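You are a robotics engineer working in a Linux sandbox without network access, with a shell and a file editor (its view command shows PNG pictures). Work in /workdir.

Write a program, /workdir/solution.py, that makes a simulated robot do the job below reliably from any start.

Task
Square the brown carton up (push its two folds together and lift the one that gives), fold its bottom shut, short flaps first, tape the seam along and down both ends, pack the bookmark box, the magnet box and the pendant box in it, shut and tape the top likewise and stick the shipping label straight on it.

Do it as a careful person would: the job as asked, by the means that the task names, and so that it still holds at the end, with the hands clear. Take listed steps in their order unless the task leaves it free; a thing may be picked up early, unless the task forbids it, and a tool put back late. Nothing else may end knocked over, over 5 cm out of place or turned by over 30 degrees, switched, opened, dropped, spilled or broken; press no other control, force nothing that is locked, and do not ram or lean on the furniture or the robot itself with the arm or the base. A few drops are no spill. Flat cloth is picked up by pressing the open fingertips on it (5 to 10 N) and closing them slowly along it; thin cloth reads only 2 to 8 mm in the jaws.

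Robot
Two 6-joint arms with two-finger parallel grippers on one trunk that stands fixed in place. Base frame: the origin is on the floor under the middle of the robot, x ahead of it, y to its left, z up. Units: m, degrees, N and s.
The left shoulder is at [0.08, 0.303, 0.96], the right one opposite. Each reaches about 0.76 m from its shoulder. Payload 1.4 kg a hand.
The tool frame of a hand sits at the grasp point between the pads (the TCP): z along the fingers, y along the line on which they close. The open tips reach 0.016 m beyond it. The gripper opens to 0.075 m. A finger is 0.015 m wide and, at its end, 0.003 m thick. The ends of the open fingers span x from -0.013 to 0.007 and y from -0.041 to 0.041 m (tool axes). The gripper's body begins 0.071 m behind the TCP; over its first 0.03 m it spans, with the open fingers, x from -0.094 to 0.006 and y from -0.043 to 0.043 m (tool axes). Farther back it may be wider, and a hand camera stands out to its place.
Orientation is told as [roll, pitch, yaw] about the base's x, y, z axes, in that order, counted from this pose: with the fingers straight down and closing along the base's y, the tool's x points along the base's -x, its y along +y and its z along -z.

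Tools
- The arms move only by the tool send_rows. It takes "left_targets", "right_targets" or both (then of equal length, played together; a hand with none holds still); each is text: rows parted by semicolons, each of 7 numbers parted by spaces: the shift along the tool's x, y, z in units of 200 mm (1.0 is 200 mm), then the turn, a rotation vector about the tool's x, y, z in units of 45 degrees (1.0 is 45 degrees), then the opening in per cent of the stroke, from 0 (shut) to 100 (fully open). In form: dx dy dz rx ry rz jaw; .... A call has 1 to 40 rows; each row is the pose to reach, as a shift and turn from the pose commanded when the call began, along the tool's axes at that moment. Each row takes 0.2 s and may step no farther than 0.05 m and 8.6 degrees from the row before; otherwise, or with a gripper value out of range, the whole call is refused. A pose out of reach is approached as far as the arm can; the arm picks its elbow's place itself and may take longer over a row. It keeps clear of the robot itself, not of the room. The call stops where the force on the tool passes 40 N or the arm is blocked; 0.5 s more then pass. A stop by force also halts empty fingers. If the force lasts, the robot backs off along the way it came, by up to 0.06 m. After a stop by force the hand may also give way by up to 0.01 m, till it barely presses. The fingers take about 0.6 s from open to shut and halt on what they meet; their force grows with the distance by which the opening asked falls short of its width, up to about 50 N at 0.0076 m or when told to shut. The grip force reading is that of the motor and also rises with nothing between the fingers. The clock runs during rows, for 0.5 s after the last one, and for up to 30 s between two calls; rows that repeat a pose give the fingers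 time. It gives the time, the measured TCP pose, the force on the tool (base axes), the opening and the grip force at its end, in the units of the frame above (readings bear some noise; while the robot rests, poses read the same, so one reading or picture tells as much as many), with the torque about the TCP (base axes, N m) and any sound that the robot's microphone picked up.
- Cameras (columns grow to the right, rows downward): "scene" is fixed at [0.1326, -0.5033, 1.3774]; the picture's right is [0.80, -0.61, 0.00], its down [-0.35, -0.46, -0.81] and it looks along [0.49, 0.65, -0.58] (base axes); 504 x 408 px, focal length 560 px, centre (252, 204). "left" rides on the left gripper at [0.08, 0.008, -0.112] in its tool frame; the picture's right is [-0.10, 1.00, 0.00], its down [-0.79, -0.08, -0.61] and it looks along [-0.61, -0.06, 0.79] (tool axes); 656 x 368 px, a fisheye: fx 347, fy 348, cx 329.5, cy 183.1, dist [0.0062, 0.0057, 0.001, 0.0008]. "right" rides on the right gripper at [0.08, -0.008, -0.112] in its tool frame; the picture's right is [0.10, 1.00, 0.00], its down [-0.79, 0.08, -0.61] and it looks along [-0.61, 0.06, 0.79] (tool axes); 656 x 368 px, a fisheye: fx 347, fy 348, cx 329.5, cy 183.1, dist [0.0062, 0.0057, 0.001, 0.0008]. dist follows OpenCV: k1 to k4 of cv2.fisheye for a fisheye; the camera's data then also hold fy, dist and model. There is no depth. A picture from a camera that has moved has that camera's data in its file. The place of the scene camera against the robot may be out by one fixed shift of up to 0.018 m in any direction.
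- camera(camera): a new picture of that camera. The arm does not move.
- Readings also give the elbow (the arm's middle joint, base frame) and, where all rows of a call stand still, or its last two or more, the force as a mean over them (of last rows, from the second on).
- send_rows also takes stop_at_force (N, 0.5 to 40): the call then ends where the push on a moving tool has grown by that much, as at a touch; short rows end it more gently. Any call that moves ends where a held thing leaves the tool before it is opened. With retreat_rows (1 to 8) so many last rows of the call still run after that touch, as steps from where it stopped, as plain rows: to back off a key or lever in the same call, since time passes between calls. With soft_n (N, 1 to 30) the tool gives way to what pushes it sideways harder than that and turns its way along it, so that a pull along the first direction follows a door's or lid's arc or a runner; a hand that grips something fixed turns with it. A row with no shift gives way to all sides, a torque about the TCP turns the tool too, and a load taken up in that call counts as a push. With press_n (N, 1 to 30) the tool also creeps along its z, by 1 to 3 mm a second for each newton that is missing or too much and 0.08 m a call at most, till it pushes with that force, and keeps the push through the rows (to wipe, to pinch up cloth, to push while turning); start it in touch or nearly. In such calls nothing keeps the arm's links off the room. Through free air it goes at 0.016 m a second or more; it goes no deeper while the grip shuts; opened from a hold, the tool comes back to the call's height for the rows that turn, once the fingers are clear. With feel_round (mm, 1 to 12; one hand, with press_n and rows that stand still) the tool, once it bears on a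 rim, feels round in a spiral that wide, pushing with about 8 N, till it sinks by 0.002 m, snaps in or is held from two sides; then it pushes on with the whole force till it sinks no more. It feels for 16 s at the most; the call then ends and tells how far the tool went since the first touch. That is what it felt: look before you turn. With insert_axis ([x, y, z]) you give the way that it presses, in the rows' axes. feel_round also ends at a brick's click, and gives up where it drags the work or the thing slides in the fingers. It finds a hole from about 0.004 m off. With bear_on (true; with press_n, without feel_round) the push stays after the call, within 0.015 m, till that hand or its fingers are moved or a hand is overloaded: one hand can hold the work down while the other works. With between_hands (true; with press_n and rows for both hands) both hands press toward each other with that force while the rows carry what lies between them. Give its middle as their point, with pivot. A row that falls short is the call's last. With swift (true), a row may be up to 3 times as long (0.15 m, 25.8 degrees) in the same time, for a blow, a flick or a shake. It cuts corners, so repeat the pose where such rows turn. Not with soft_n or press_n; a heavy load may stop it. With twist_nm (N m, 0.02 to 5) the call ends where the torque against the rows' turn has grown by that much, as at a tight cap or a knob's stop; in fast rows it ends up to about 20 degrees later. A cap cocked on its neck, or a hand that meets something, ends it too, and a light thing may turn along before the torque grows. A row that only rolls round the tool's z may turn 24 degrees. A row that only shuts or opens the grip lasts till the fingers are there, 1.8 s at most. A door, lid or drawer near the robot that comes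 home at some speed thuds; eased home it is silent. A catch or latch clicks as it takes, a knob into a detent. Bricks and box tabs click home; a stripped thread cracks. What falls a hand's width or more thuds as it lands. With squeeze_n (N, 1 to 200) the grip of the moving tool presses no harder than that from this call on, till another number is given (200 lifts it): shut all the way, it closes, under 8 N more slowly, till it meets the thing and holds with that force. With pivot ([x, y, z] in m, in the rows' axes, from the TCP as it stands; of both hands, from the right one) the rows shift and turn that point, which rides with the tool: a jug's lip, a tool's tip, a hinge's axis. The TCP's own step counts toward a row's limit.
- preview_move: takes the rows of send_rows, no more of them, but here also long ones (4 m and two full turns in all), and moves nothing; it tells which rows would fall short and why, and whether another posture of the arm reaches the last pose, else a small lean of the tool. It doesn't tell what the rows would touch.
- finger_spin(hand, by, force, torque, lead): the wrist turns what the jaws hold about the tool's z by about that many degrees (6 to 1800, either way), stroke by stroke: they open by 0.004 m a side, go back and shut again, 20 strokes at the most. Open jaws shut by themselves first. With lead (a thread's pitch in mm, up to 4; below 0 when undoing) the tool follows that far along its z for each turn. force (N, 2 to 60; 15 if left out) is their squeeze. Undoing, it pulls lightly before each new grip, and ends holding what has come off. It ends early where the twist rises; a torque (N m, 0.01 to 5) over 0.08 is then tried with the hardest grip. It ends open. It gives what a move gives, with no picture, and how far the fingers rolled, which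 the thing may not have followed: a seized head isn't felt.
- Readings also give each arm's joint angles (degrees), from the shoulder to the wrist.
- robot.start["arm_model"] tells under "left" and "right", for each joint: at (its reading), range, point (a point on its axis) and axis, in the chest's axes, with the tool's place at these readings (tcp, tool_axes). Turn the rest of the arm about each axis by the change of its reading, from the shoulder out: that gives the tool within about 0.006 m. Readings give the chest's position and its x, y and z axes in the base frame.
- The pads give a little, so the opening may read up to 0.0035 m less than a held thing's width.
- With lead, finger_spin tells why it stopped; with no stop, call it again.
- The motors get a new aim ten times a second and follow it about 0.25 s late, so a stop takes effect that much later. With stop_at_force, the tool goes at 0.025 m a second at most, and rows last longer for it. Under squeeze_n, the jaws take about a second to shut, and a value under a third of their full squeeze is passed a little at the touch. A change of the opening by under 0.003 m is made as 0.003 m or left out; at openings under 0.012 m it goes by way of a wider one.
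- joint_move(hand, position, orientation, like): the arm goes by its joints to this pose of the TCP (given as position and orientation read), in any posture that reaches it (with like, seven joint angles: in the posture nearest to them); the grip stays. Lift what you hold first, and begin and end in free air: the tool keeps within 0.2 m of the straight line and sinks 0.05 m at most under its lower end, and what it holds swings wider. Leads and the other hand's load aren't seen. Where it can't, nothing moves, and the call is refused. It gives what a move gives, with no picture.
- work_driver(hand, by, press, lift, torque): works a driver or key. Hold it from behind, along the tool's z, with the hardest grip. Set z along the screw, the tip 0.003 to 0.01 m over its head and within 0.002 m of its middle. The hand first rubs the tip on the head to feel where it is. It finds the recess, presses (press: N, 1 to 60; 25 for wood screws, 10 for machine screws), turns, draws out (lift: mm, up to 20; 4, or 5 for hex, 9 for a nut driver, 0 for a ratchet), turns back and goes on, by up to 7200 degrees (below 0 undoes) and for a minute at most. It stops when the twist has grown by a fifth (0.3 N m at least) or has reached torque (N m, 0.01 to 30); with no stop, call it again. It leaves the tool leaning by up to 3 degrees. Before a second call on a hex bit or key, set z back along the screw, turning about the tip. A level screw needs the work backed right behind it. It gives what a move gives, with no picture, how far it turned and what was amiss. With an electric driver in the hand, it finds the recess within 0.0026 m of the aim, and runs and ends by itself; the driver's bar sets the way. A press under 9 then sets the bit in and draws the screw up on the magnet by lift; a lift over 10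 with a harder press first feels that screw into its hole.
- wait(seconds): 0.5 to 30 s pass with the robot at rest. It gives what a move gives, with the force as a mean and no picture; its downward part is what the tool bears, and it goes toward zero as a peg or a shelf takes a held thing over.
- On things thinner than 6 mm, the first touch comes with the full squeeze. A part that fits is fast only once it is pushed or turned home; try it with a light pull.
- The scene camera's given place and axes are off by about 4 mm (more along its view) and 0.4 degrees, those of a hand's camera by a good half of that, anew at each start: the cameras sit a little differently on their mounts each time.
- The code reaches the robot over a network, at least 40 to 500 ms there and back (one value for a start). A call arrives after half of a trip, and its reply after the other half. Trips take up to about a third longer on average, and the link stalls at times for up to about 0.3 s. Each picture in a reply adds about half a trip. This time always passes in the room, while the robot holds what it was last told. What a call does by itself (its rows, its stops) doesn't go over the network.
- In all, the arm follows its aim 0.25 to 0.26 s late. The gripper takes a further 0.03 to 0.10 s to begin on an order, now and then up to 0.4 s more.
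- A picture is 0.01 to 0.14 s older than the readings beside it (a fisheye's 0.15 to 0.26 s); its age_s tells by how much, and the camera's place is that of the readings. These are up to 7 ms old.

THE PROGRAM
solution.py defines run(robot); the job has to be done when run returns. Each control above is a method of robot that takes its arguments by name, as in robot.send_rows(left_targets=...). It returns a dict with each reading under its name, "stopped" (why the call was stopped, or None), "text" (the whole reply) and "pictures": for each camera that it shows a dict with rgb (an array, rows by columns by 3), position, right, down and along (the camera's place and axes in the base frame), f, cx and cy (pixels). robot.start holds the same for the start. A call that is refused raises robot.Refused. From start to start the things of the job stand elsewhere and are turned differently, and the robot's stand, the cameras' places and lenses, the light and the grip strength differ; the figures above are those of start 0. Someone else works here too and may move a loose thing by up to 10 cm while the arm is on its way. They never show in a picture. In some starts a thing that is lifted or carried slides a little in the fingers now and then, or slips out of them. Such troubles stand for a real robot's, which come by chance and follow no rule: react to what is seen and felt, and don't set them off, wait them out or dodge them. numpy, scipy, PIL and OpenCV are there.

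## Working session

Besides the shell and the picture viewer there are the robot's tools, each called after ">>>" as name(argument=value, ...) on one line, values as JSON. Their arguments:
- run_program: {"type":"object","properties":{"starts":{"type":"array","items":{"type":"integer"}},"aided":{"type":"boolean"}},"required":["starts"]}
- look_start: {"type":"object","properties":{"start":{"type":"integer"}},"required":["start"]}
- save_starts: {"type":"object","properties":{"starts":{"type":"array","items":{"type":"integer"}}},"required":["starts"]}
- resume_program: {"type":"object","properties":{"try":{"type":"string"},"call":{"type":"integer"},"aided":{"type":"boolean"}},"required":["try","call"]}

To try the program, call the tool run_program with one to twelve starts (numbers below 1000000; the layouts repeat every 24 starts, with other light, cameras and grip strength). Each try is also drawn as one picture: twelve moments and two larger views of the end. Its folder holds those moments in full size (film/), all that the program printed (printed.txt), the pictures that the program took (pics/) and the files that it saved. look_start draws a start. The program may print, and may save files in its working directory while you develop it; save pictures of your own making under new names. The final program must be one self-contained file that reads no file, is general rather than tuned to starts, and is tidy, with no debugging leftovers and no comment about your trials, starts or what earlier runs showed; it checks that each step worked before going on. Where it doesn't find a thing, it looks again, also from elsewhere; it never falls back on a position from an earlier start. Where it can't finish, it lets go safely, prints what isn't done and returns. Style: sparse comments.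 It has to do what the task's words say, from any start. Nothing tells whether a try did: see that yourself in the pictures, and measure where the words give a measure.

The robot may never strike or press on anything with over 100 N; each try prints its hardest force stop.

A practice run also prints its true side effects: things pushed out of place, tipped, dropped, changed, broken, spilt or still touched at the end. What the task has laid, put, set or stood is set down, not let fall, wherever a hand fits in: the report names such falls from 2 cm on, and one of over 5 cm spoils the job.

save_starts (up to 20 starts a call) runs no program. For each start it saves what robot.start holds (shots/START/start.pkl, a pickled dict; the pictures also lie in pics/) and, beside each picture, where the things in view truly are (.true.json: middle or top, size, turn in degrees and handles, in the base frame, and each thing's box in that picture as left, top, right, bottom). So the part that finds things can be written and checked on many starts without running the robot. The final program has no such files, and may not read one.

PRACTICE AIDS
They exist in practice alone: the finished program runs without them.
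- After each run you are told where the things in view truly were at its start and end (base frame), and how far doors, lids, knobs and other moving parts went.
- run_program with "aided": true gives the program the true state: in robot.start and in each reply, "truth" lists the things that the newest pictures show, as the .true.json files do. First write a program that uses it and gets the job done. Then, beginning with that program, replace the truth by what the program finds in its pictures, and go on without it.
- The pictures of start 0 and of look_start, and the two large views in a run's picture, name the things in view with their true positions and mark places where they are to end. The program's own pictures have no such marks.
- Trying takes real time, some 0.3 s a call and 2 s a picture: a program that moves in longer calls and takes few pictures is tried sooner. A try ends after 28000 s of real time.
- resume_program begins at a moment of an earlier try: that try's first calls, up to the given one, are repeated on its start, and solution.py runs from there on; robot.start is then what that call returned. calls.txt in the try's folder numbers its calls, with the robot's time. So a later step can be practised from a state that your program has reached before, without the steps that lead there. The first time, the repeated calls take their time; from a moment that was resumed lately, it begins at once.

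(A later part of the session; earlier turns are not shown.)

```bash
cd /workdir && cat dev.py; cat solution.py
```

```text
# development loader: everything in src/ in one namespace, plus helpers
import glob, pickle, json, os, sys, time
for _f in sorted(glob.glob('/workdir/src/*.py')):
    exec(compile(open(_f).read(), _f, 'exec'))
np.set_printoptions(precision=4, suppress=True, linewidth=170)
KNOWN = {}
def truth(reply):
    t = reply.get('truth') or []
    if isinstance(t, dict): t = t['things']
    d = {x['name'].replace('brown carton ', ''): x for x in t}
    KNOWN.update(d)
    return d
def angles(d):
    return ' '.join(f"{''.join(w[0] if w!='back' else 'k' for w in k.split()[:-1])}{'W' if k.endswith('wall') else ''}={v['now']:.0f}" for k, v in sorted(d.items()) if 'now' in v)
def st(rig, tag='', hands=HANDS):
    s = f"[#{rig.robot.n} {rig.last['t']:.0f}s] {tag}"
    for h in hands:
        e = (rig.at[h][:3, 3] - rig.cmd[h][:3, 3]) * 1000
        s += f" | {h[0]} p={rig.at[h][:3,3].round(3)} e={e.round(0)} {gap(rig.at[h],rig.cmd[h])[1]:.1f}d F={rig.force(h)} o={rig.opening(h)*1000:.1f}"
    if rig.last['stopped']: s += ' STOP ' + str(rig.last['stopped'])
    extra = {k: v for k, v in rig.last.items() if not k.startswith(('left_', 'right_', 'chest')) and k not in ('t', 'stopped', 'text', 'pictures', 'truth', 'arm_model') and 'joints allow' not in k}
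    print(s)
def snap(rig, cam='scene', tag=''):
    v = rig.look(cam); d = truth(rig.seen)
    c = d.get('brown carton')
    print('   ', tag, cam[0], angles({k:x for k,x in d.items() if 'wall' in k and k[0]!='b' or abs(x.get('now',0))>1.5 and 'flap' in k}), (c['centre'], c['yaw'], c['tilt']) if c else '')
    return v, d
def start_truth(n):
    T = {}
    for s in (n % 24, n % 24 + 24):
        for c in ('scene', 'left', 'right'):
            f = f'/workdir/shots/{s}/pics/000_{c}.true.json'
            if os.path.exists(f):
                for t in json.load(open(f))['things']: T[t['name'].replace('brown carton ', '')] = t
    return T
CAL={1:{'left':[0.63,0.87,-0.91,0.97,3.4,-3.09],'right':[-0.17,1.03,-1.18,0.68,-0.16,-2.63]},
     11:{'left':[-0.47,1.22,-1.01,1.63,0.27,-3.08],'right':[0.25,0.8,-1.01,1.92,2.28,1.18]}}
class Counted:
    # counts calls and stores the rig's state before each, so that a try can be resumed
    def __init__(self,robot,n0=0):
        self._r=robot; self.n=n0; self.start=robot.start; self.Refused=robot.Refused; self.rig=None; self.f=open('states.pkl','wb'); self.txt=open('texts.txt','w')
    def save(self):
        if self.rig is not None:
            pickle.dump((self.n,{k:v for k,v in self.rig.__dict__.items() if k not in('robot','seen')},dict(KNOWN)),self.f); self.f.flush()
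    def __getattr__(self,name):
        def call(**kw):
            self.save(); self.n+=1
            r=getattr(self._r,name)(**kw)
            odd={k:v for k,v in r.items() if not k.startswith(('left_','right_','chest')) and 'joints allow' not in k and k not in('t','stopped','text','pictures','truth','arm_model','stops so far')}
            if name!='camera': self.txt.write(f'#{self.n} {name} '+r['text']+'\n'); self.txt.flush()
            if odd and name!='camera': print(f'   !#{self.n}',str(odd)[:300])
            return r
        return call
def devrig(robot,n=None,resume=None):
    import atexit
    r=Counted(robot,resume[1] if resume else 0)
    if resume:
        f=open(f'/workdir/runs/{resume[0]}/states.pkl','rb')
        while True:
            k,state,known=pickle.load(f)
            if k==resume[1]: break
        rig=Rig.__new__(Rig); rig.__dict__.update(state); rig.robot=r; KNOWN.update(known)
    else:
        rig=Rig(r); truth(robot.start)
        if n is not None:
            for h in HANDS: rig.set_offsets(h,CAL[n][h])
    r.rig=rig; atexit.register(r.save)
    sys.stdout=open('log.txt','w',buffering=1)
    return rig
def camaim(h,cam,target,down,tiltup=12):
    # tool pose whose camera is at cam and sees target a bit above the picture's middle
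    z=unit(np.subtract(target,cam)); R=aim(z,-np.asarray(down,float))@rot(EY,37.7-tiltup)
    return pose(np.asarray(cam)-R@vec(0.08,0,-0.112),R)
def keep(v,name):
    pickle.dump(v.__dict__,open(name+'.pkl','wb')); cv2.imwrite(name+'.png',v.rgb[...,::-1])
def load(f):
    v=View.__new__(View); v.__dict__=pickle.load(open(f,'rb')); return v
def ortho(v,T,xr,yr,res=0.0005,grid=0.02):
    # picture of the plane z=0 of frame T; x to the right, y up
    xs=np.arange(xr[0],xr[1],res);ys=np.arange(yr[1],yr[0],-res)
    P=np.stack([*np.meshgrid(xs,ys),np.zeros((len(ys),len(xs)))],-1)
    uv=v.project(apply(T,P)).astype(np.float32)
    im=cv2.remap(v.rgb[...,::-1],uv[...,0],uv[...,1],cv2.INTER_CUBIC).copy()
    if grid:
        for x in np.arange(np.ceil(xr[0]/grid)*grid,xr[1],grid):
            i=int(round((x-xr[0])/res)); im[::6,min(i,im.shape[1]-1)]=(0,255,0); cv2.putText(im,'%d'%round(x*1000),(i+2,im.shape[0]-4),0,0.35,(0,255,255))
        for y in np.arange(np.ceil(yr[0]/grid)*grid,yr[1],grid):
            j=int(round((yr[1]-y)/res)); im[min(j,im.shape[0]-1),::6]=(0,255,0); cv2.putText(im,'%d'%round(y*1000),(2,j-2),0,0.35,(0,255,255))
    return im
def tip(p,R,d=0.016,x=-0.003):
    return pose(np.asarray(p,float)-R@vec(x,0,d),R)
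def stiff(rig,h):
    q=solve_arm(h,rig.read[h])[0]; qc=solve_arm(h,rig.corrected(h,rig.cmd[h],-1))[0]
    tau=-jacobian(h,q).T@np.r_[rig.force(h),rig.last[h+'_torque']]
    return np.radians(qc-q),tau
def cframe(d):
    c=d['brown carton'] if 'brown carton' in d else KNOWN['brown carton']
    return flat_pose(*c['centre'][:2],c['yaw'])
ROLLER=vec(0.1415,-0.0505,0.0)
def ggrasp(al,rev,x,z=-0.005): return pose((x,-0.018,z),aim(-EZ*cos(al)+EX*sin(al),EX if rev else -EX))
def gunpose(p,psi,phi):
    t=vec(cos(psi),sin(psi),0); gx=-EZ*cos(phi)-t*sin(phi); gy=-t*cos(phi)+EZ*sin(phi)
    R=np.c_[gx,gy,np.cross(gx,gy)]
    return pose(p-R@ROLLER,R)
def gsnap(rig,cam,name=None):
    v=rig.look(cam); d=truth(rig.seen); g=d.get('red tape gun')
    if name: keep(v,name)
    print('    gun',{k:x for k,x in g.items() if k not in('name','box')} if g else None,[(k,x) for k,x in d.items() if 'tape' in k and 'gun' not in k])
    return v,g
def viewpose(h,cam,target,spread=0.04,zmin=0.86):
    best=(-1e9,None)
    for d in [np.zeros(3)]+[s*e*spread for e in np.eye(3) for s in (-1,1)]:
        z=unit(np.subtract(target,cam+d)); a=unit(np.cross(z,EZ+EX*0.01))
        for roll in range(0,360,15):
            for up in (6,14):
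                T=camaim(h,cam+d,target,rot(z,roll)@a,up)
                s=min(room(h,T),25)-norm(d)*100-1000*max(0,zmin-T[2,3])
                if s>best[0]: best=(s,T)
    return best[1]
HREV=ggrasp(0,1,-0.046)
def gcmd(p,psi,phi,F=(0,0,0)):
    G=gunpose(np.asarray(p,float),psi,phi)
    return pushing('right',G@HREV,(EZ*4.7,apply(G,(0.025,-0.005,-0.003))),(np.asarray(F,float),np.asarray(p,float)))
def gst(rig,tag):
    G=rig.at['right']@inv(HREV); p=apply(G,ROLLER)
    print(f"[#{rig.robot.n}] {tag} roller={p.round(3)} gx={G[:3,0].round(2)} F={rig.force('right')-vec(0,0,-4.7)} o={rig.opening('right')*1000:.1f}",rig.last['stopped'] or '',[v for k,v in rig.last.items() if 'sound' in k or 'hear' in k])
def csnap(rig,cam,name=None):
    v=rig.look(cam); d=truth(rig.seen); c=d.get('brown carton'); g=d.get('red tape gun')
    if name: keep(v,name)
    print('     ',name,c and (c['centre'],c['yaw'],c['tilt']),g and (g['centre'],g['tilt']),[k for k in d if 'tape' in k and 'gun' not in k])
    return v
def kframe(d):
    l,r=vec(*d['left wall']['centre']),vec(*d['right wall']['centre'])
    u=unit(r-l); v=-unit(d['left wall']['axis']); v=unit(v-u*(u@v))
    return pose((l+r)/2,np.c_[u,v,np.cross(u,v)])
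def blocks():
    B=[]
    for k,t in KNOWN.items():
        if k.endswith('box') or k in('label feeder','red tape gun'): B.append(Block(flat_pose(*t['centre'][:2],t['yaw'],t['centre'][2]),np.array(t['size'])/2))
    return B+[Block(pose((-0.1,0,0.45)),(0.25,0.6,0.45))]
def ksnap(rig,name=None,cams=('scene','left','right')):
    d={}
    for c in cams:
        v=rig.look(c); d.update(truth(rig.seen))
        if name and c==cams[0]: keep(v,name)
        if 'left wall' in d and 'right wall' in d: break
    K=kframe(d) if 'left wall' in d and 'right wall' in d else None
    print('    K',None if K is None else (K[:3,3].round(3),'u',K[:3,0].round(2),'v',K[:3,1].round(2)),angles({k:x for k,x in d.items() if k=='left wall' or abs(x.get('now',0))>2 and 'flap' in k}))
    return K
def clamp(h,gam,dl,side,at=(0,0),gap=0):
    n=EX if h=='left' else -EX
    z=n*cos(gam)+vec(0,sin(dl),-cos(dl))*sin(gam)
    return tip(vec(0,*at)-n*(0.1135+gap),aim(z,n*side),x=0.007 if side>0 else -0.013)
def plan_clamp(h,path,at,jaw=0.06,dls=range(-180,180,5)):
    B=blocks(); best=(-1e9,)
    for side,gam in ((1,20),(1,12),(-1,30),(-1,26),(-1,18)):
        for dl in dls:
            H=clamp(h,gam,dl,side,at); m=99
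            for K in path:
                m=min(m,room(h,K@H))
                if m<best[0]: break
            else:
                m=min(m,min(clearance(arm_balls(h,K@H,jaw),B) for K in path)*1000)
                if m>best[0]: best=(m,gam,dl,side)
    return best
def roll_path(K0,c1,yaw1,ang,top=0.90,n=7):
    # ang about u (right-handed); ends level at c1
    y0=heading(K0[:3,0]); P=[]
    for s in np.linspace(0,1,n):
        R=rot(EZ,wrap(yaw1-y0)*s)@K0[:3,:3]@rot(EX,ang*s); c=K0[:3,3]*(1-s)+np.asarray(c1)*s
        low=abs(R[2,1])*0.1262+abs(R[2,2])*0.0785
        P.append(pose((c[0],c[1],TABLE+low+0.015),R))
    return [K0]+P+[shifted(P[-1],-EZ*0.015)]
def kblock(K,half=(0.1135,0.1262,0.0785)): return Block(K,half)
def go(rig,h,T,extra=(),jaw=None,load=None):
    r=rig.move(**{h:free_way(rig,h,T,blocks()+list(extra),load,jaw)},speed=0.2,turn=40,jaw=jaw)
    if r: print('STOP in go',h,r); raise Failed(r)
def carry(rig,P,at=(0,0),F=7,jaw=0.06,name=None,dls=range(-180,180,5)):
    K0=P[0]; H={}
    for h in HANDS:
        b=plan_clamp(h,P,at,jaw,dls); print('   clamp',h,np.round(b,1)); H[h]=b[1:]
        if b[0]<2: raise Failed('no clamp')
    ps=lambda h,K,g=0:K@clamp(h,*H[h],at,g)
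    for h in HANDS: go(rig,h,ps(h,K0,0.025),[kblock(K0)],jaw)
    def pr(h,K,F):
        n=K[:3,0]*(1 if h=='left' else -1); T=ps(h,K); return pushing(h,T,(n*F+EZ*0.4,apply(T,(0,0,0.016))))
    rig.move(**{h:[ps(h,K0,0.002),pr(h,K0,F)] for h in HANDS},speed=0.04,hold=2); st(rig,'clamped'); ksnap(rig,name and name+'0')
    m=len(P)//2+1
    for i,part in enumerate((P[1:m],P[m:])):
        rig.move(**{h:[pr(h,K,F) for K in part] for h in HANDS},speed=0.08,turn=25,hold=1); st(rig,'carried'); ksnap(rig,name and name+str(i+1))
    rig.move(**{h:[ps(h,P[-1],0.002),ps(h,P[-1],0.025)] for h in HANDS},speed=0.04)
    return ksnap(rig,name and name+'3')
def ftool(C,h,tilt,pitch=20,skew=12):
    s=1 if h=='left' else -1; u,v=C[:3,0],C[:3,1]
    return rot(EZ,s*skew)@rot(u,pitch)@aim(-EZ*cos(tilt)+s*u*sin(tilt),-v)
def fpose(C,h,a,z,tilt,pitch=20,skew=12,d=0.016):
    R=ftool(C,h,tilt,pitch,skew); s=1 if h=='left' else -1
    c=vec(0.007,0.003*np.sign(R[:,1]@C[:3,0]*s),d)
    return pose(apply(C,(a,0,z))-R@c,R)
def touch(rig,goals,most=12):
    # goals: hand -> pose about 4 mm over the table; returns how far under it each hand met the table
    rig.move(**{h:shifted(T,EZ*0.004) for h,T in goals.items()},speed=0.08)
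    rig.move(**goals,speed=0.02,hold=1)
    f0={h:rig.force(h)[2] for h in goals}; lag0={h:rig.at[h][2,3]-rig.cmd[h][2,3] for h in goals}; out={}
    for i in range(1,most):
        todo=[h for h in goals if h not in out]
        if not todo: break
        rig.move(**{h:shifted(goals[h],-EZ*0.001*i) for h in todo},hold=1)
        for h in todo:
            lag=rig.at[h][2,3]-rig.cmd[h][2,3]-lag0[h]; f=rig.force(h)[2]-f0[h]
            print('   ',h[0],i,round((rig.at[h][2,3]-goals[h][2,3])*1000,1),round(lag*1000,1),round(f,1))
            if lag>0.0012 and f>2 or f>7: out[h]=(rig.at[h][2,3]-goals[h][2,3],rig.cmd[h][2,3]-goals[h][2,3])
    return out
def square(rig,C,C1,zb=0.0063):
    TL,TR=30,24
    for h,a,t in (('right',0.276,TR),('left',-0.12,TL)):
        go(rig,h,fpose(C,h,a,0.04,t),jaw=0)
    o=touch(rig,{'left':fpose(C,'left',-0.12,0.0028+0.003,TL),'right':fpose(C,'right',0.276,0.0023+0.003,TR)}); st(rig,'table')
    dz={'left':o['left'][1]+0.003+0.001,'right':o['right'][0]+0.003}; print(o)
    C=C@pose((-0.01,0,0))
    L=lambda C,a,z,t=TL:fpose(C,'left',a,z+dz['left'],t)
    Rr=lambda C,a,z,t=TR:fpose(C,'right',a,z+dz['right'],t)
    want=Rr(C,0.28,0.0023+zb)
    for i in range(2):
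        rig.move(left=L(C,-0.11,0.0028),right=[Rr(C,0.284-0.002*i,0.0023+zb)],speed=0.03,hold=1)
        e=rig.at['right'][2,3]-want[2,3]; dz['right']-=e; print('e',e)
    def g(th,F,tl=30,C=C,zl=0.0028):
        u=C[:3,0]; a,z=0.15*cos(th),0.15*(sin(th)-sin(2)); w=unit(u*(0.22+a)+EZ*z)
        A,B=L(C,-0.11,zl,tl),Rr(C,0.11+a,0.0023+zb+z); tp=lambda T:apply(T,(0.007,0,0.016))
        return pushing('left',A,(u*F*np.dot(w,u),tp(A))),pushing('right',B,(-w*F,tp(B)))
    for seq in ([(2,0)],[(2,6)],[(8,8)],[(8,11)],[(8,14)],[(8,17)],[(8,20)],[(8,25)],[(14,16),(20,12),(30,9),(40,7),(50,5),(60,4),(70,3),(80,3),(86,3,35)],[(86,3,35,blend(C,C1,s),0.008) for s in (0,0.5,1)]):
        if len(seq)==1 and KNOWN.get('left wall',{'now':0})['now']>5: continue
        P=[g(*s) for s in seq]
        rig.move(left=[p[0] for p in P],right=[p[1] for p in P],speed=0.06 if len(seq)>1 else 0.03,hold=2)
        st(rig,str(seq[-1][:2])); v,d=snap(rig,'left')
        if rig.last['stopped'] or seq==[(8,25)] and KNOWN['left wall']['now']<4: raise Failed('stop')
    return overbend(rig,C1,dz)
def overbend(rig,C1,dz):
    L=lambda C,a,z,t=30:fpose(C,'left',a,z+dz['left'],t)
    u=C1[:3,0]
    def corner(th,F,t=-40,lift=0):
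        p=apply(C1,(0.1115+0.15*cos(th)+0.003,0,0.004+0.15*sin(th)+0.003+lift))
        dirn=unit(-EZ*cos(max(0,115-th))-u*sin(max(0,115-th)))
        return pushing('right',tip(p,ftool(C1,'right',t,28,0),0.003),(dirn*F,p))
    rig.move(right=[corner(88,4),corner(97,6)],hold=2,speed=0.04); snap(rig,'left')
    rig.move(left=[L(C1,-0.15,0.04,35),L(C1,-0.26,0.15,35)]); snap(rig,'left')
    rig.move(right=[corner(t,6) for t in (105,115,125,134)],speed=0.05); rig.wait(15); st(rig,f'over',['right']); snap(rig,'left')
    rig.move(right=[corner(t,3) for t in (125,115,105)]+[shifted(corner(95,0),u*0.01+EZ*0.04)],speed=0.05)
    return ksnap(rig)
def kq(rig,name=None):
    d={}
    for c in ('scene','left','right'):
        v=rig.look(c); d.update(truth(rig.seen))
        if name and c=='scene': keep(v,name)
        if 'left wall' in d and 'right wall' in d: return kframe(d)
def kp(K): return f"c={K[:3,3].round(3)} yaw={heading(K[:3,0]):.0f} uz={K[2,0]:.2f} vz={K[2,1]:.2f} "+angles({k:x for k,x in KNOWN.items() if k=='left wall' or abs(x.get('now',0))>2 and 'flap' in k})
def level(K): return flat_pose(K[0,3],K[1,3],heading(K[:3,0]))
def hinge(C,h,p,pitch,F=0,g=0,tilt=30,skew=0):
    # C: level frame (x=u); p: point on the carton's middle plane
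    n=C[:3,0]*(1 if h=='left' else -1); R=ftool(C,h,tilt,pitch,skew)
    c=vec(-0.003,0.003*np.sign(R[:,1]@n),0.016); q=p-n*(0.1135+g); T=pose(q-R@c,R)
    return pushing(h,T,(n*F+EZ*0.6*(F>0),q))
def flaps(rig,name=None,cams=('scene',)):
    for c in cams:
        v=rig.look(c); d=truth(rig.seen)
        if name and c==cams[0]: keep(v,name)
    K=kframe(KNOWN); print('     ',name,kp(K),[(k,x) for k,x in KNOWN.items() if 'tape' in k and 'gun' not in k] or '')
    return K
def sflap(C,h,th,zs=0.1725,r=0.05,tilt=30,pitch=20,w=-0.01,g=0,F=0):
    s=1 if h=='left' else -1; n=C[:3,0]*s
    d=n*sin(th)+EZ*cos(th); m=-n*cos(th)+EZ*sin(th)
    q=apply(C,(-s*0.11,w,zs))+d*r+m*(0.0035+g); R=ftool(C,h,tilt,pitch,0)
    c=min([vec(x,y,0.016) for x in (0.006,-0.012) for y in (-0.003,0.003)],key=lambda c:(R@c)@m)
    T=pose(q-R@vec(-0.003,0,0.016)-m*((R@(c-vec(-0.003,0,0.016)))@m),R)
    return pushing(h,T,(-m*F,q))
def lflap(C,h,th,zl=0.1769,r=0.05,tilt=30,lean=0,a=0,g=0,F=0,flip=1):
    s=1 if h=='right' else -1; n=C[:3,1]*s; u=C[:3,0]
    d=n*sin(th)+EZ*cos(th); m=-n*cos(th)+EZ*sin(th)
    q=apply(C,(a,-s*0.075,zl))+d*r+m*(0.0035+g); R=rot(n,lean)@aim(-EZ*cos(tilt)+n*sin(tilt),u*flip)
    c=min([vec(x,y,0.016) for x in (0.006,-0.012) for y in (-0.003,0.003)],key=lambda c:(R@c)@m)
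    T=pose(q-R@vec(-0.003,0,0.016)-m*((R@(c-vec(-0.003,0,0.016)))@m),R)
    return pushing(h,T,(-m*F,q))
def longflaps(rig,C,zl=0.1769,seqs=((10,),(20,),(35,),(50,65),(80,90),(95,))):
    O={'left':dict(tilt=15,lean=45,flip=-1,a=-0.02,zl=zl),'right':dict(tilt=30,lean=0,flip=1,a=-0.02,zl=zl)}
    rig.move(**{h:[shifted(rig.cmd[h],EZ*0.03+C[:3,0]*(0.05 if h=='right' else -0.05))] for h in HANDS},speed=0.08)
    B=[Block(shifted(C,EZ*(zl+0.075)/2),(0.114,0.079,(zl+0.077)/2))]
    for h in HANDS: go(rig,h,lflap(C,h,0,g=0.025,**O[h]),B)
    rig.move(**{h:[lflap(C,h,0,g=0.003,**O[h])] for h in HANDS},speed=0.05,hold=1); flaps(rig,'a0')
    for i,seq in enumerate(seqs):
        rig.move(**{h:[lflap(C,h,t,F=4,**O[h]) for t in seq] for h in HANDS},speed=0.05,hold=1); st(rig,str(seq[-1])); flaps(rig,f'a{i+1}')
        if seq[-1]>=35 and KNOWN['front bottom flap']['now']<seq[-1]-22: raise Failed('jam')
    return O
def lang(rig,C,h,kw,zl):
    s=1 if h=='right' else -1; n=C[:3,1]*s
    T0=lflap(C,h,45,**kw); q=apply(C,(kw['a'],-s*0.075,zl))
    best=min(np.arange(-10,110,1.0),key=lambda t:abs((rig.at[h][:3,3]-lflap(C,h,t,**kw)[:3,3])@(n*cos(t)-EZ*sin(t))))
    return best,(rig.at[h][:3,3]-lflap(C,h,best,**kw)[:3,3])@(n*sin(best)+EZ*cos(best))
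def longflaps(rig,C,zl=0.1769,r=0.06):
    O={'left':dict(tilt=15,lean=45,flip=-1,a=-0.02,zl=zl,r=r),'right':dict(tilt=30,lean=0,flip=1,a=-0.02,zl=zl,r=r)}
    rig.move(**{h:[shifted(rig.cmd[h],EZ*0.03+C[:3,0]*(0.05 if h=='right' else -0.05))] for h in HANDS},speed=0.08)
    B=[Block(shifted(C,EZ*(zl+0.075)/2),(0.114,0.079,(zl+0.077)/2))]
    for h in HANDS: go(rig,h,lflap(C,h,0,g=0.025,**O[h]),B)
    rig.move(**{h:[lflap(C,h,0,g=0.003,**O[h])] for h in HANDS},speed=0.05,hold=1); flaps(rig,'a0')
    F=3.0; th=0
    for i in range(22):
        goal=min(th+9,92)
        rig.move(**{h:lflap(C,h,goal,F=F,**O[h]) for h in HANDS},speed=0.05,hold=1)
        A=[lang(rig,C,h,O[h],zl) for h in HANDS]; th=np.mean([a[0] for a in A])
        print(f'[#{rig.robot.n}] goal {goal:.0f} F {F:.1f}',[(float(a[0]),round(a[1]*1000)) for a in A],rig.force('left'),rig.force('right'),end=''); flaps(rig,f'a{i+1}' if i%3==0 else None)
        if th>88: break
        F=np.clip(F+0.35*(goal-th-2),2,13)
    return O
def lhold(C,a,z,F=0,lean=45,Fu=0):
    u=C[:3,0]; R=aim(-EZ*cos(lean)+u*sin(lean),-u); q=apply(C,(a,0,z))
    return pushing('left',pose(q-R@vec(0.007,0,0.016),R),(-EZ*F+u*Fu,q))
def turn_gun(rig,G2,B=()):
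    up=lambda T,d:shifted(T,EZ*d)
    g=KNOWN['red tape gun']; G=flat_pose(*g['centre'][:2],g['yaw'],0.769); H=ggrasp(25,0,-0.058)
    go(rig,'right',up(G@H,0.08),B,jaw={'right':0.045}['right'])
    rig.move(right=up(G@H,0.004),speed=0.08,hold=2); rig.grip('right',0); st(rig,'grip',['right'])
    rig.move(right=[up(G@H,0.04),up(G2@H,0.04),up(G2@H,0.003)],speed=0.08,hold=2)
    rig.grip('right',0.045); rig.move(right=up(G2@H,0.1)); v,g=gsnap(rig,'scene')
    return flat_pose(*g['centre'][:2],g['yaw'],0.769) if g else G2
def take_gun(rig,G2,B=()):
    up=lambda T,d:shifted(T,EZ*d)
    go(rig,'right',up(G2@HREV,0.08),B,jaw=0.04)
    rig.move(right=up(G2@HREV,0.002),speed=0.08,hold=2); rig.grip('right',0); st(rig,'grip',['right'])
    rig.move(right=up(G2@HREV,0.08),speed=0.08,hold=1); gsnap(rig,'scene')
GUNB=np.vstack([chain((-0.145,-0.018,0,0.017),(-0.02,-0.018,0,0.017),6),[(0.037,0.0075,0,0.058),(0.095,-0.035,0,0.032),(0.1415,-0.0505,0,0.026)]])
def rballs(T): return np.vstack([arm_balls('right',T,0.022),placed(T@inv(HREV),GUNB)])
def ltop(C,a,b,z,F=0,Fu=0,tilt=25,pitch=-12,roll=-90):
    u=C[:3,0]; R=rot(u,-pitch)@aim(-EZ*cos(tilt)+u*sin(tilt),-u)@rot(EZ,roll); q=apply(C,(a,b,z))
    return pushing('left',tip(q,R),(-EZ*F+u*Fu,q))
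def gunblocks(T):
    G=T@inv(HREV)
    return [Block(G@pose((-0.085,-0.018,0)),(0.07,0.013,0.016)),Block(G@pose((0.037,0.0075,0)),(0.052,0.052,0.03)),Block(G@pose((0.12,-0.04,0)),(0.035,0.025,0.03))]
def put_gun(rig,G2):
    up=lambda T,d:shifted(T,EZ*d); T=up(G2@HREV,0.1)
    rig.move(right=joint_line('right',solve_arm('right',rig.cmd['right'])[0],solve_arm('right',T)[0])[:-1]+[T])
    rig.move(right=[up(G2@HREV,0.02),up(G2@HREV,0.003)],speed=0.05,hold=2); st(rig,'gun down',['right'])
    rig.grip('right',0.045); rig.move(right=T); gsnap(rig,'scene')
def lsnap(rig,name,cams):
    for i,c in enumerate(cams):
        v=rig.look(c); d=truth(rig.seen); keep(v,f'a{name}{i}')
    print('     label',{k:x for k,x in KNOWN['shipping label'].items() if k in('centre','yaw','tilt','foot_top_z')})
import sys; sys.path.insert(0,'/workdir')
from dev import *
def run(robot):
    rig=devrig(robot,1,('047_start1',205))
    C=level(kframe(KNOWN)); u,v=C[:3,0],C[:3,1]; top=0.181; psi=heading(-u)
    B=[Block(shifted(C,EZ*0.09),(0.114,0.079,0.092))]
    rig.move(right=gcmd(apply(C,(0.2,0,top+0.05)),psi,0))
    put_gun(rig,flat_pose(0.44,-0.50,57,0.769))
    l=KNOWN['shipping label']; d=vec(cos(l['yaw']+90),sin(l['yaw']+90),0); e=vec(*l['centre'])-d*0.057; s=np.cross(EZ,d)
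    Tl=lambda b,p=20,z=0:pose(e-d*b+EZ*z,aim(d*cos(p)-EZ*sin(p),s))
    print(solve_arm('left',Tl(0)))
    go(rig,'left',Tl(0.06,z=0.02),B,jaw=0.03); lsnap(rig,1,('left','scene'))
    rig.move(left=[Tl(0.03,z=0.005),Tl(0.0,z=0.003)],speed=0.04,hold=2); st(rig,'at',['left']); lsnap(rig,2,('left',))
    rig.grip('left',0); st(rig,'grip',['left']); lsnap(rig,3,('left',))
    rig.move(left=Tl(0.03,z=0.006),speed=0.03,hold=2); st(rig,'pull',['left']); lsnap(rig,4,('left',))
    rig.move(left=Tl(0.11,z=0.02),speed=0.04,hold=2); st(rig,'pull',['left']); lsnap(rig,5,('left','scene'))
    rig.move(left=Tl(0.11,z=0.12),speed=0.06,hold=2); st(rig,'up',['left']); lsnap(rig,6,('left','scene'))
```

```bash
cd /workdir; cat sh.sh; cat crop.py; cat t7.py; cat t2.py t3.py
```

```text
#!/bin/bash
cd /workdir; R=$(ls -d runs/* | tail -1); cut -c1-${W:-230} $R/log.txt; rm -f v/m.png; ls $R/a[0-9]*.png >/dev/null 2>&1 && python3 mont.py ${1:-3} ${2:-0.66} $(ls $R/a[0-9]*.png | sort -V); true
import cv2,numpy as np,sys,glob,re
R=sorted(glob.glob('/workdir/runs/*'))[-1]+'/'
x0,x1,y0,y1,s,n=map(float,sys.argv[1:7]); names=sys.argv[7:]
f=lambda x:(np.clip(x/255.*1.5,0,1)**0.8*255).astype('uint8')
ims=[]
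for k in names:
    im=cv2.resize(f(cv2.imread(R+k+'.png')[int(y0):int(y1),int(x0):int(x1)]),None,fx=s,fy=s,interpolation=cv2.INTER_CUBIC); cv2.putText(im,k,(3,14),0,0.5,(0,255,255)); ims.append(im)
n=int(n); ims+=[ims[0]*0]*(-len(ims)%n)
cv2.imwrite('/workdir/v/m.png',np.vstack([np.hstack(ims[i:i+n]) for i in range(0,len(ims),n)]))
from dev import *
import itertools
from multiprocessing import Pool
BENCH=Block(pose((-0.1,0,0.45)),(0.25,0.6,0.45))
def best_hold(C,top):
    u,v=C[:3,0],C[:3,1]; psi=heading(-u); P=lambda a,z:apply(C,(a,0,z))
    RB={}
    for lean in (48,56,64,72,80,90):
        S=[gunpose(P(a,top+z),psi,lean)@HREV for a,z in ((-0.10,0.012),(-0.1255,0),(-0.1255,-0.055))]
        rr=room('right',*S,gunpose(P(0.14,top-0.055),psi,0)@HREV,gunpose(P(0.11,top+0.01),psi,0)@HREV)
        B=np.vstack([rballs(T) for T in S])
        if rr>6 and (BENCH.distance(B[:,:3])-B[:,3]).min()>0.005: RB[lean]=(B,rr)
    if not RB: return (-99,)
    K=Block(shifted(C,EZ*top/2),(0.114,0.079,top/2)); rng=np.random.default_rng(0)
    lo,hi=vec(-0.095,-0.06,-90,10,-180),vec(0.08,0.06,120,85,180)
    def f(x):
        a,b,az,el,roll=x; d=u*cos(az)-v*sin(az); R=aim(d*cos(el)-EZ*sin(el),-d)@rot(EZ,roll); T=tip(apply(C,(a,b,top)),R); r=room('left',T)
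        if r<10: return (-200+r,)
        B=arm_balls('left',T,0); c=(K.distance(B[:,:3])-B[:,3]).min()
        if c<0.004: return (-100+c*1000,)
        return max((round(apart(B,Q)*1000,1),lean,round(rr),round(r)) for lean,(Q,rr) in RB.items())
    X=[lo+(hi-lo)*rng.random(5) for _ in range(300)]; S=sorted([(f(x),tuple(x)) for x in X],reverse=True)[:3]; out=[]
    for s,x in S:
        x=np.array(x)
        for i in range(70):
            y=np.clip(x+(hi-lo)*rng.normal(0,0.08 if i<40 else 0.03,5),lo,hi); t=f(y)
            if t>s: s,x=t,y
        out.append(s+tuple(float(z) for z in np.round(x*(100,100,1,1,1))))
    return max(out)
def job(a):
    x,y,yaw=a
    return a,[best_hold(flat_pose(x,y,yaw),top) for top in (0.181,0.108)]

XS,YS,WS=(0.38,0.42,0.46,0.50),(-0.28,-0.22,-0.16,-0.10,-0.04,0.02),(-112,-102,-92,-84,-76,-66,-56,-45,-34)
with Pool(2) as p: R=dict(p.map(job,list(itertools.product(XS,YS,WS))))
for x in XS:
    print('x',x,'yaw',WS)
    for y in YS: print('  %5.2f'%y,' '.join('%4.0f/%-4.0f'%(R[x,y,w][0][0],R[x,y,w][1][0]) for w in WS))
from dev import *
from mont import mont
from scipy.ndimage import map_coordinates
def segs():
    # (a,b,outward, kind)
    zA,zM=0.0068,0.0122
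    S=[]
    for s in (-1,1):
        S+= [((-0.105,s*0.1238,zA),(0.035,s*0.1238,zM),(0,s,0),'e'),((0.047,s*0.126,zM),(0.255,s*0.126,zM),(0,s,0),'e')]
        S+= [((0.04,s*0.056,zM),(0.04,s*0.12,zM),(1,0,0),'r')]
    S+=[((0.26,-0.045,zM),(0.26,0.045,zM),(1,0,0),'e'),((-0.11,-0.045,zA),(-0.11,0.045,zA),(-1,0,0),'e')]
    for s in (-1,1):
        S+=[((0.258,s*0.056,zM),(0.258,s*0.12,zM),(1,0,0),'e'),((-0.106,s*0.056,zA),(-0.106,s*0.12,zA),(-1,0,0),'e')]
    return S
P=[];N=[];K=[];ID=[]
for i,(a,b,n,k) in enumerate(segs()):
    m=int(norm(np.subtract(a,b))/0.006)
    P+=list(np.linspace(a,b,m));N+=[n]*m;K+=[k=='r']*m;ID+=[i]*m
P=np.array(P);N=np.array(N,float);K=np.array(K);ID=np.array(ID)
out={}
for run in ('004_start1','004_start11'):
  C,log=pickle.load(open(f'runs/{run}/calib.pkl','rb'))
  res=[];ims=[]
  masks={}
  for h in HANDS:
    st_=np.array([p['rgb'].astype(float).max(2) for hh,p,*_ in log if hh==h])
    masks[h]=cv2.dilate((np.percentile(st_,90,axis=0)<110).astype(np.uint8),np.ones((9,9),np.uint8))
  for h,p,T,q,cmd in log:
    v=View(p); f=v.rgb.astype(np.float32); F=cv2.GaussianBlur(f[...,0]-f[...,2],(0,0),0.8)
    W=apply(C,P);WN=N@C[:3,:3].T
    Tc=v.T.copy()
    for rad in (28,20,10,4,3):
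        uv=v.project(W,Tc); t=v.project(W+0.001*np.cross(EZ,WN),Tc)-uv; n=np.c_[t[:,1],-t[:,0]]; n/=np.linalg.norm(n,axis=1)[:,None]
        n*=np.sign(((v.project(W+0.001*WN,Tc)-uv)*n).sum(1))[:,None]
        s=np.arange(-rad,rad+.01,0.25); pts=uv[:,None]+s[None,:,None]*n[:,None]
        sm=lambda d:map_coordinates(F,[(pts+d*n[:,None])[...,1],(pts+d*n[:,None])[...,0]],order=1,mode='nearest')
        g=np.where(K[:,None],(sm(-3)+sm(3))/2-sm(0)-np.abs(sm(3)-sm(-3))/2,sm(-1)-sm(1))
        g[map_coordinates(masks[h],[pts[...,1],pts[...,0]],order=0,mode='constant',cval=1)>0]=0
        j=g.argmax(1); ok=(g.max(1)>12)&(j>0)&(j<len(s)-1)&v.inside(uv)
        tgt=pts[np.arange(len(j)),j]
        def mk(x): return v.T@pose(x[:3]*0.001,expm(np.radians(x[3:])))
        def r(x): return np.r_[((v.project(W[ok],mk(x))-tgt[ok])*n[ok]).sum(1),x[:3]/30,x[3:]/10]
        x=least_squares(r,np.zeros(6) if rad==28 else x,loss='cauchy',f_scale=max(0.7,rad/6)).x
        Tc=mk(x)
    e=r(x)[:-6]
    Tt=Tc@inv(v.T)@T
    print(h,q,ok.sum(),'rms %.2f'%np.median(abs(e)),'dp',((Tt[:3,3]-T[:3,3])*1000).round(1),'dR tool',np.degrees(logm(T[:3,:3].T@Tt[:3,:3])).round(1)) if run[-2:]=='t1' and len(res)%3==0 else 0
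    res.append((h,p,T,q,W[ok],tgt[ok],n[ok],ID[ok],e))
  out[run]=res
pickle.dump(out,open('calib_fit.pkl','wb'))
for i in range(ID.max()+1):
    print(i,np.median(np.concatenate([r[8][r[7]==i] for res in out.values() for r in res])).round(2),end='; ')
from dev import *
out=pickle.load(open('calib_fit.pkl','rb'))
def gravity(h,q):
    s=MIRROR[h]; sh,el,fo,wr,T=arm_frames(h,q)
    ay=rot(EZ,s*q[0])@EY; R=rot(EZ,s*q[0])@rot(EY,q[1]+q[2]+q[3]-180)
    a5=-s*R@EX; a6=s*T[:3,2]
    m=[(1.4,(sh+el)/2),(1.0,(el+fo)/2+0),(0.45,fo),(0.4,wr),(0.7,apply(T,(-0.035,0,-0.09)))]
    tq=lambda o,a,k:sum(np.dot(np.cross(p-o,(0,0,-9.81*w)),a) for w,p in m[k:])
    return np.array([0,tq(sh,ay,0),tq(el,ay,1),tq(fo,ay,3),tq(wr,a5,4),tq(wr,a6,4)])
for run,res in out.items():
  for h in HANDS:
    R=[r for r in res if r[0]==h and np.median(abs(r[8]))<0.4]
    V=[View(r[1]) for r in R]; Q=[solve_arm(h,r[2])[0] for r in R]; G=[gravity(h,q) for q in Q]
    for name,use in (('off+mount',[1,0,1,0,0]),('+grav',[1,1,1,0,0]),('+grav+sign',[1,1,1,1,0]),('+tcp',[1,1,1,1,1])):
        def tool(x,q,g):
            return arm_frames(h,q+x[:6]+use[1]*x[6:12]*g+use[3]*x[18:24]*np.tanh(g/0.05))[-1]@pose(use[4]*x[24:27]*.001)
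        def f(x):
            e=[]
            for r,v,q,g in zip(R,V,Q,G):
                Tc=tool(x,q,g)@inv(r[2])@v.T@pose(x[12:15]*0.001,expm(np.radians(x[15:18])))
                e.append(((v.project(r[4],Tc)-r[5])*r[6]).sum(1)[abs(r[8])<1.5]*0.3)
            return np.r_[np.concatenate(e),x[:6]/5,x[6:12]/3,x[12:15]/3,x[15:18]/0.3,x[18:24]/1,x[24:27]/5]
        s=least_squares(f,np.zeros(27),loss='soft_l1',f_scale=0.3); x=s.x
        print(run,h,len(R),name,'rms px %.2f'%np.sqrt(np.mean((s.fun[:-27]/0.3)**2)),'off',x[:6].round(2),'grav',x[6:12].round(2),'mount',x[12:18].round(1),'sgn',x[18:24].round(2))
        if name=='+grav+sign':break
```

View /workdir/start0/pics/000_scene.png

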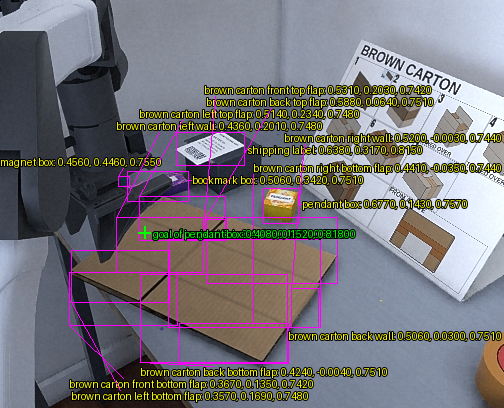

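```bash
cd /workdir && grep -h -i -E "reach|meet|short" runs/0{25,37,45,46,47,48}*/texts.txt | cut -c1-420 | head -12; echo; grep -A22 "^#212" runs/048_start1/texts.txt | cut -c1-400; cat runs/048_start1/log.txt | cut -c1-250
```

```text
left hand out of reach, approached as far as the arm can: row 36 (row 36: the arm would meet the other arm; short by 0.014 m and 4.0 degrees)
left hand out of reach, approached as far as the arm can: row 1 (row 1: the arm would meet the other arm; short by 0.007 m and 0.0 degrees)
right hand out of reach, approached as far as the arm can: row 1 (row 1: the arm would meet the other arm; short by 0.006 m and 1.0 degrees)
right hand out of reach, approached as far as the arm can: row 1 (row 1: the arm would meet the other arm; short by 0.007 m and 0.0 degrees)
left hand out of reach, approached as far as the arm can: row 12 (row 12: the arm would meet the other arm; short by 0.004 m and 1.0 degrees)
left hand out of reach, approached as far as the arm can: row 10 (row 10: joint 4 at its end (1 is at the shoulder); short by 0.003 m and 1.0 degrees)
left hand out of reach, approached as far as the arm can: row 5 (row 5: joint 4 at its end (1 is at the shoulder); short by 0.008 m and 0.0 degrees)

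#212 send_rows t: 372.0
left_position: [0.4989, 0.1432, 0.8892]
left_orientation: [83.7, -5.6, -114.4]
left_force: [0.4, -0.5, 2.3]
left_torque: [0.05, 0.05, -0.04]
left_opening: 0.0299
left_gripper_force: 0.0
left_joint angles: [25.1, 38.0, 0.0, 145.9, -87.6, 90.1, -84.4]
left_elbow: [0.225, 0.223, 1.1682]
left hand out of reach, approached as far as the arm can: row 10 (row 10: joint 4 at its end (1 is at the shoulder); short by 0.003 m and 1.0 degrees)
right_position: [0.4309, -0.5493, 0.8634]
right_orientation: [0.4, -0.7, -125.1]
right_force: [0.5, 0.0, -1.8]
right_torque: [0.06, -0.02, 0.03]
right_opening: 0.0449
right_gripper_force: 0.0
right_joint angles: [-39.3, 42.7, 0.0, 72.5, 64.3, 90.6, 85.8]
right_elbow: [0.2138, -0.4259, 1.154]
left joints allow a turn about the tool's z of: [0.0, -180.0]
chest position: [0.0002, -0.0001, 0.96]
chest axes: [[1.0, 0.0, 0.0], [0.0, 1.0, 0.0], [0.0, 0.0, 1.0]]
stops so far: 1
#215 send_rows t: 375.0
[#208 366s] gun down | r p=[ 0.431 -0.552  0.771] e=[ 1. -4.  4.] 0.8d F=[-1.2  0.3  2. ] o=21.8
    gun {'centre': [0.44, -0.505, 0.769], 'size': [0.307, 0.125, 0.058], 'yaw': 58.0, 'tilt': 0, 'foot_top_z': [0.74, 0.798], 'handles': [[0.405, -0.593, 0.769]]} []
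(array([ 27.9568,  44.4705, 143.5814, -77.8731,  97.4741, -87.2631]), 10.126861111909108)
   !#212 {'left hand out of reach, approached as far as the arm can': 'row 10 (row 10: joint 4 at its end (1 is at the shoulder); short by 0.003 m and 1.0 degrees)'}
     label {'centre': [0.54, 0.128, 0.815], 'yaw': -110.0, 'tilt': 0, 'foot_top_z': [0.814, 0.816]}
[#215 375s] at | l p=[0.558 0.125 0.885] e=[ 71. -22.  67.] 13.6d F=[-0.8 -0.2  1.8] o=29.9
     label {'centre': [0.54, 0.128, 0.815], 'yaw': -110.0, 'tilt': 0, 'foot_top_z': [0.814, 0.816]}
[#217 377s] grip | l p=[0.557 0.124 0.885] e=[ 71. -23.  67.] 13.6d F=[-0.1  0.6  0.2] o=0.0
     label {'centre': [0.54, 0.128, 0.815], 'yaw': -110.0, 'tilt': 0, 'foot_top_z': [0.814, 0.816]}
[#219 379s] pull | l p=[0.53  0.137 0.876] e=[ 72. -21.  55.] 12.6d F=[ 1.4  0.2 -2.2] o=0.0
     label {'centre': [0.54, 0.128, 0.815], 'yaw': -110.0, 'tilt': 0, 'foot_top_z': [0.814, 0.816]}
OUT OF REACH left (array([ 29.9009,  40.7453, 157.7038, -88.1712,  99.2983, -86.5836]), -0.17115182467762224)
OUT OF REACH left (array([ 30.2072,  40.5143, 159.3826, -89.6014,  99.5856, -86.476 ]), -1.6013678552041881)
OUT OF REACH left (array([ 30.5328,  40.3454, 161.0508, -91.0812,  99.891 , -86.3613]), -3.0812498663534313)
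OUT OF REACH left (array([ 30.8796,  40.2467, 162.7086, -92.619 , 100.2162, -86.239 ]), -4.618982563055425)
OUT OF REACH left (array([ 31.2497,  40.2282, 164.3561, -94.2244, 100.5632, -86.1082]), -6.2243683390566105)
OUT OF REACH left (array([ 31.6455,  40.3022, 165.9931, -95.9093, 100.9342, -85.9679]), -7.9092594172553845)
OUT OF REACH left (array([ 32.0697,  40.4836, 167.6197, -97.6881, 101.3319, -85.8172]), -9.688132309301636)
OUT OF REACH left (array([ 32.5255,  40.7911, 169.2354, -99.5789, 101.759 , -85.6548]), -11.578861320155312)
OUT OF REACH left (array([ 32.5255,  40.7911, 169.2354, -99.5789, 101.759 , -85.6548]), -11.578861320155312)
OUT OF REACH left (array([ 32.5255,  40.7911, 169.2354, -99.5789, 101.759 , -85.6548]), -11.578861320155312)
   !#221 {'left hand out of reach, approached as far as the arm can': 'row 5 (row 5: joint 4 at its end (1 is at the shoulder); short by 0.008 m and 0.0 degrees)'}
[#221 381s] pull | l p=[0.503 0.147 0.877] e=[120. -38.  42.] 12.3d F=[ 0.6 -0.4 -3.8] o=0.0
     label {'centre': [0.54, 0.128, 0.815], 'yaw': -110.0, 'tilt': 0, 'foot_top_z': [0.814, 0.816]}
OUT OF REACH left (array([ 32.5255,  35.0532, 170.0952, -94.7007, 101.759 , -85.6548]), -6.70071352503615)
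OUT OF REACH left (array([ 32.5255,  29.0378, 170.7126, -89.3027, 101.759 , -85.6548]), -1.3026851102263208)
[#224 384s] up | l p=[0.484 0.158 0.976] e=[101. -27.  41.] 13.0d F=[ 1.2 -0.2 -1. ] o=0.0
     label {'centre': [0.54, 0.128, 0.815], 'yaw': -110.0, 'tilt': 0, 'foot_top_z': [0.814, 0.816]}grep: runs/025*/texts.txt: No such file or directory
```

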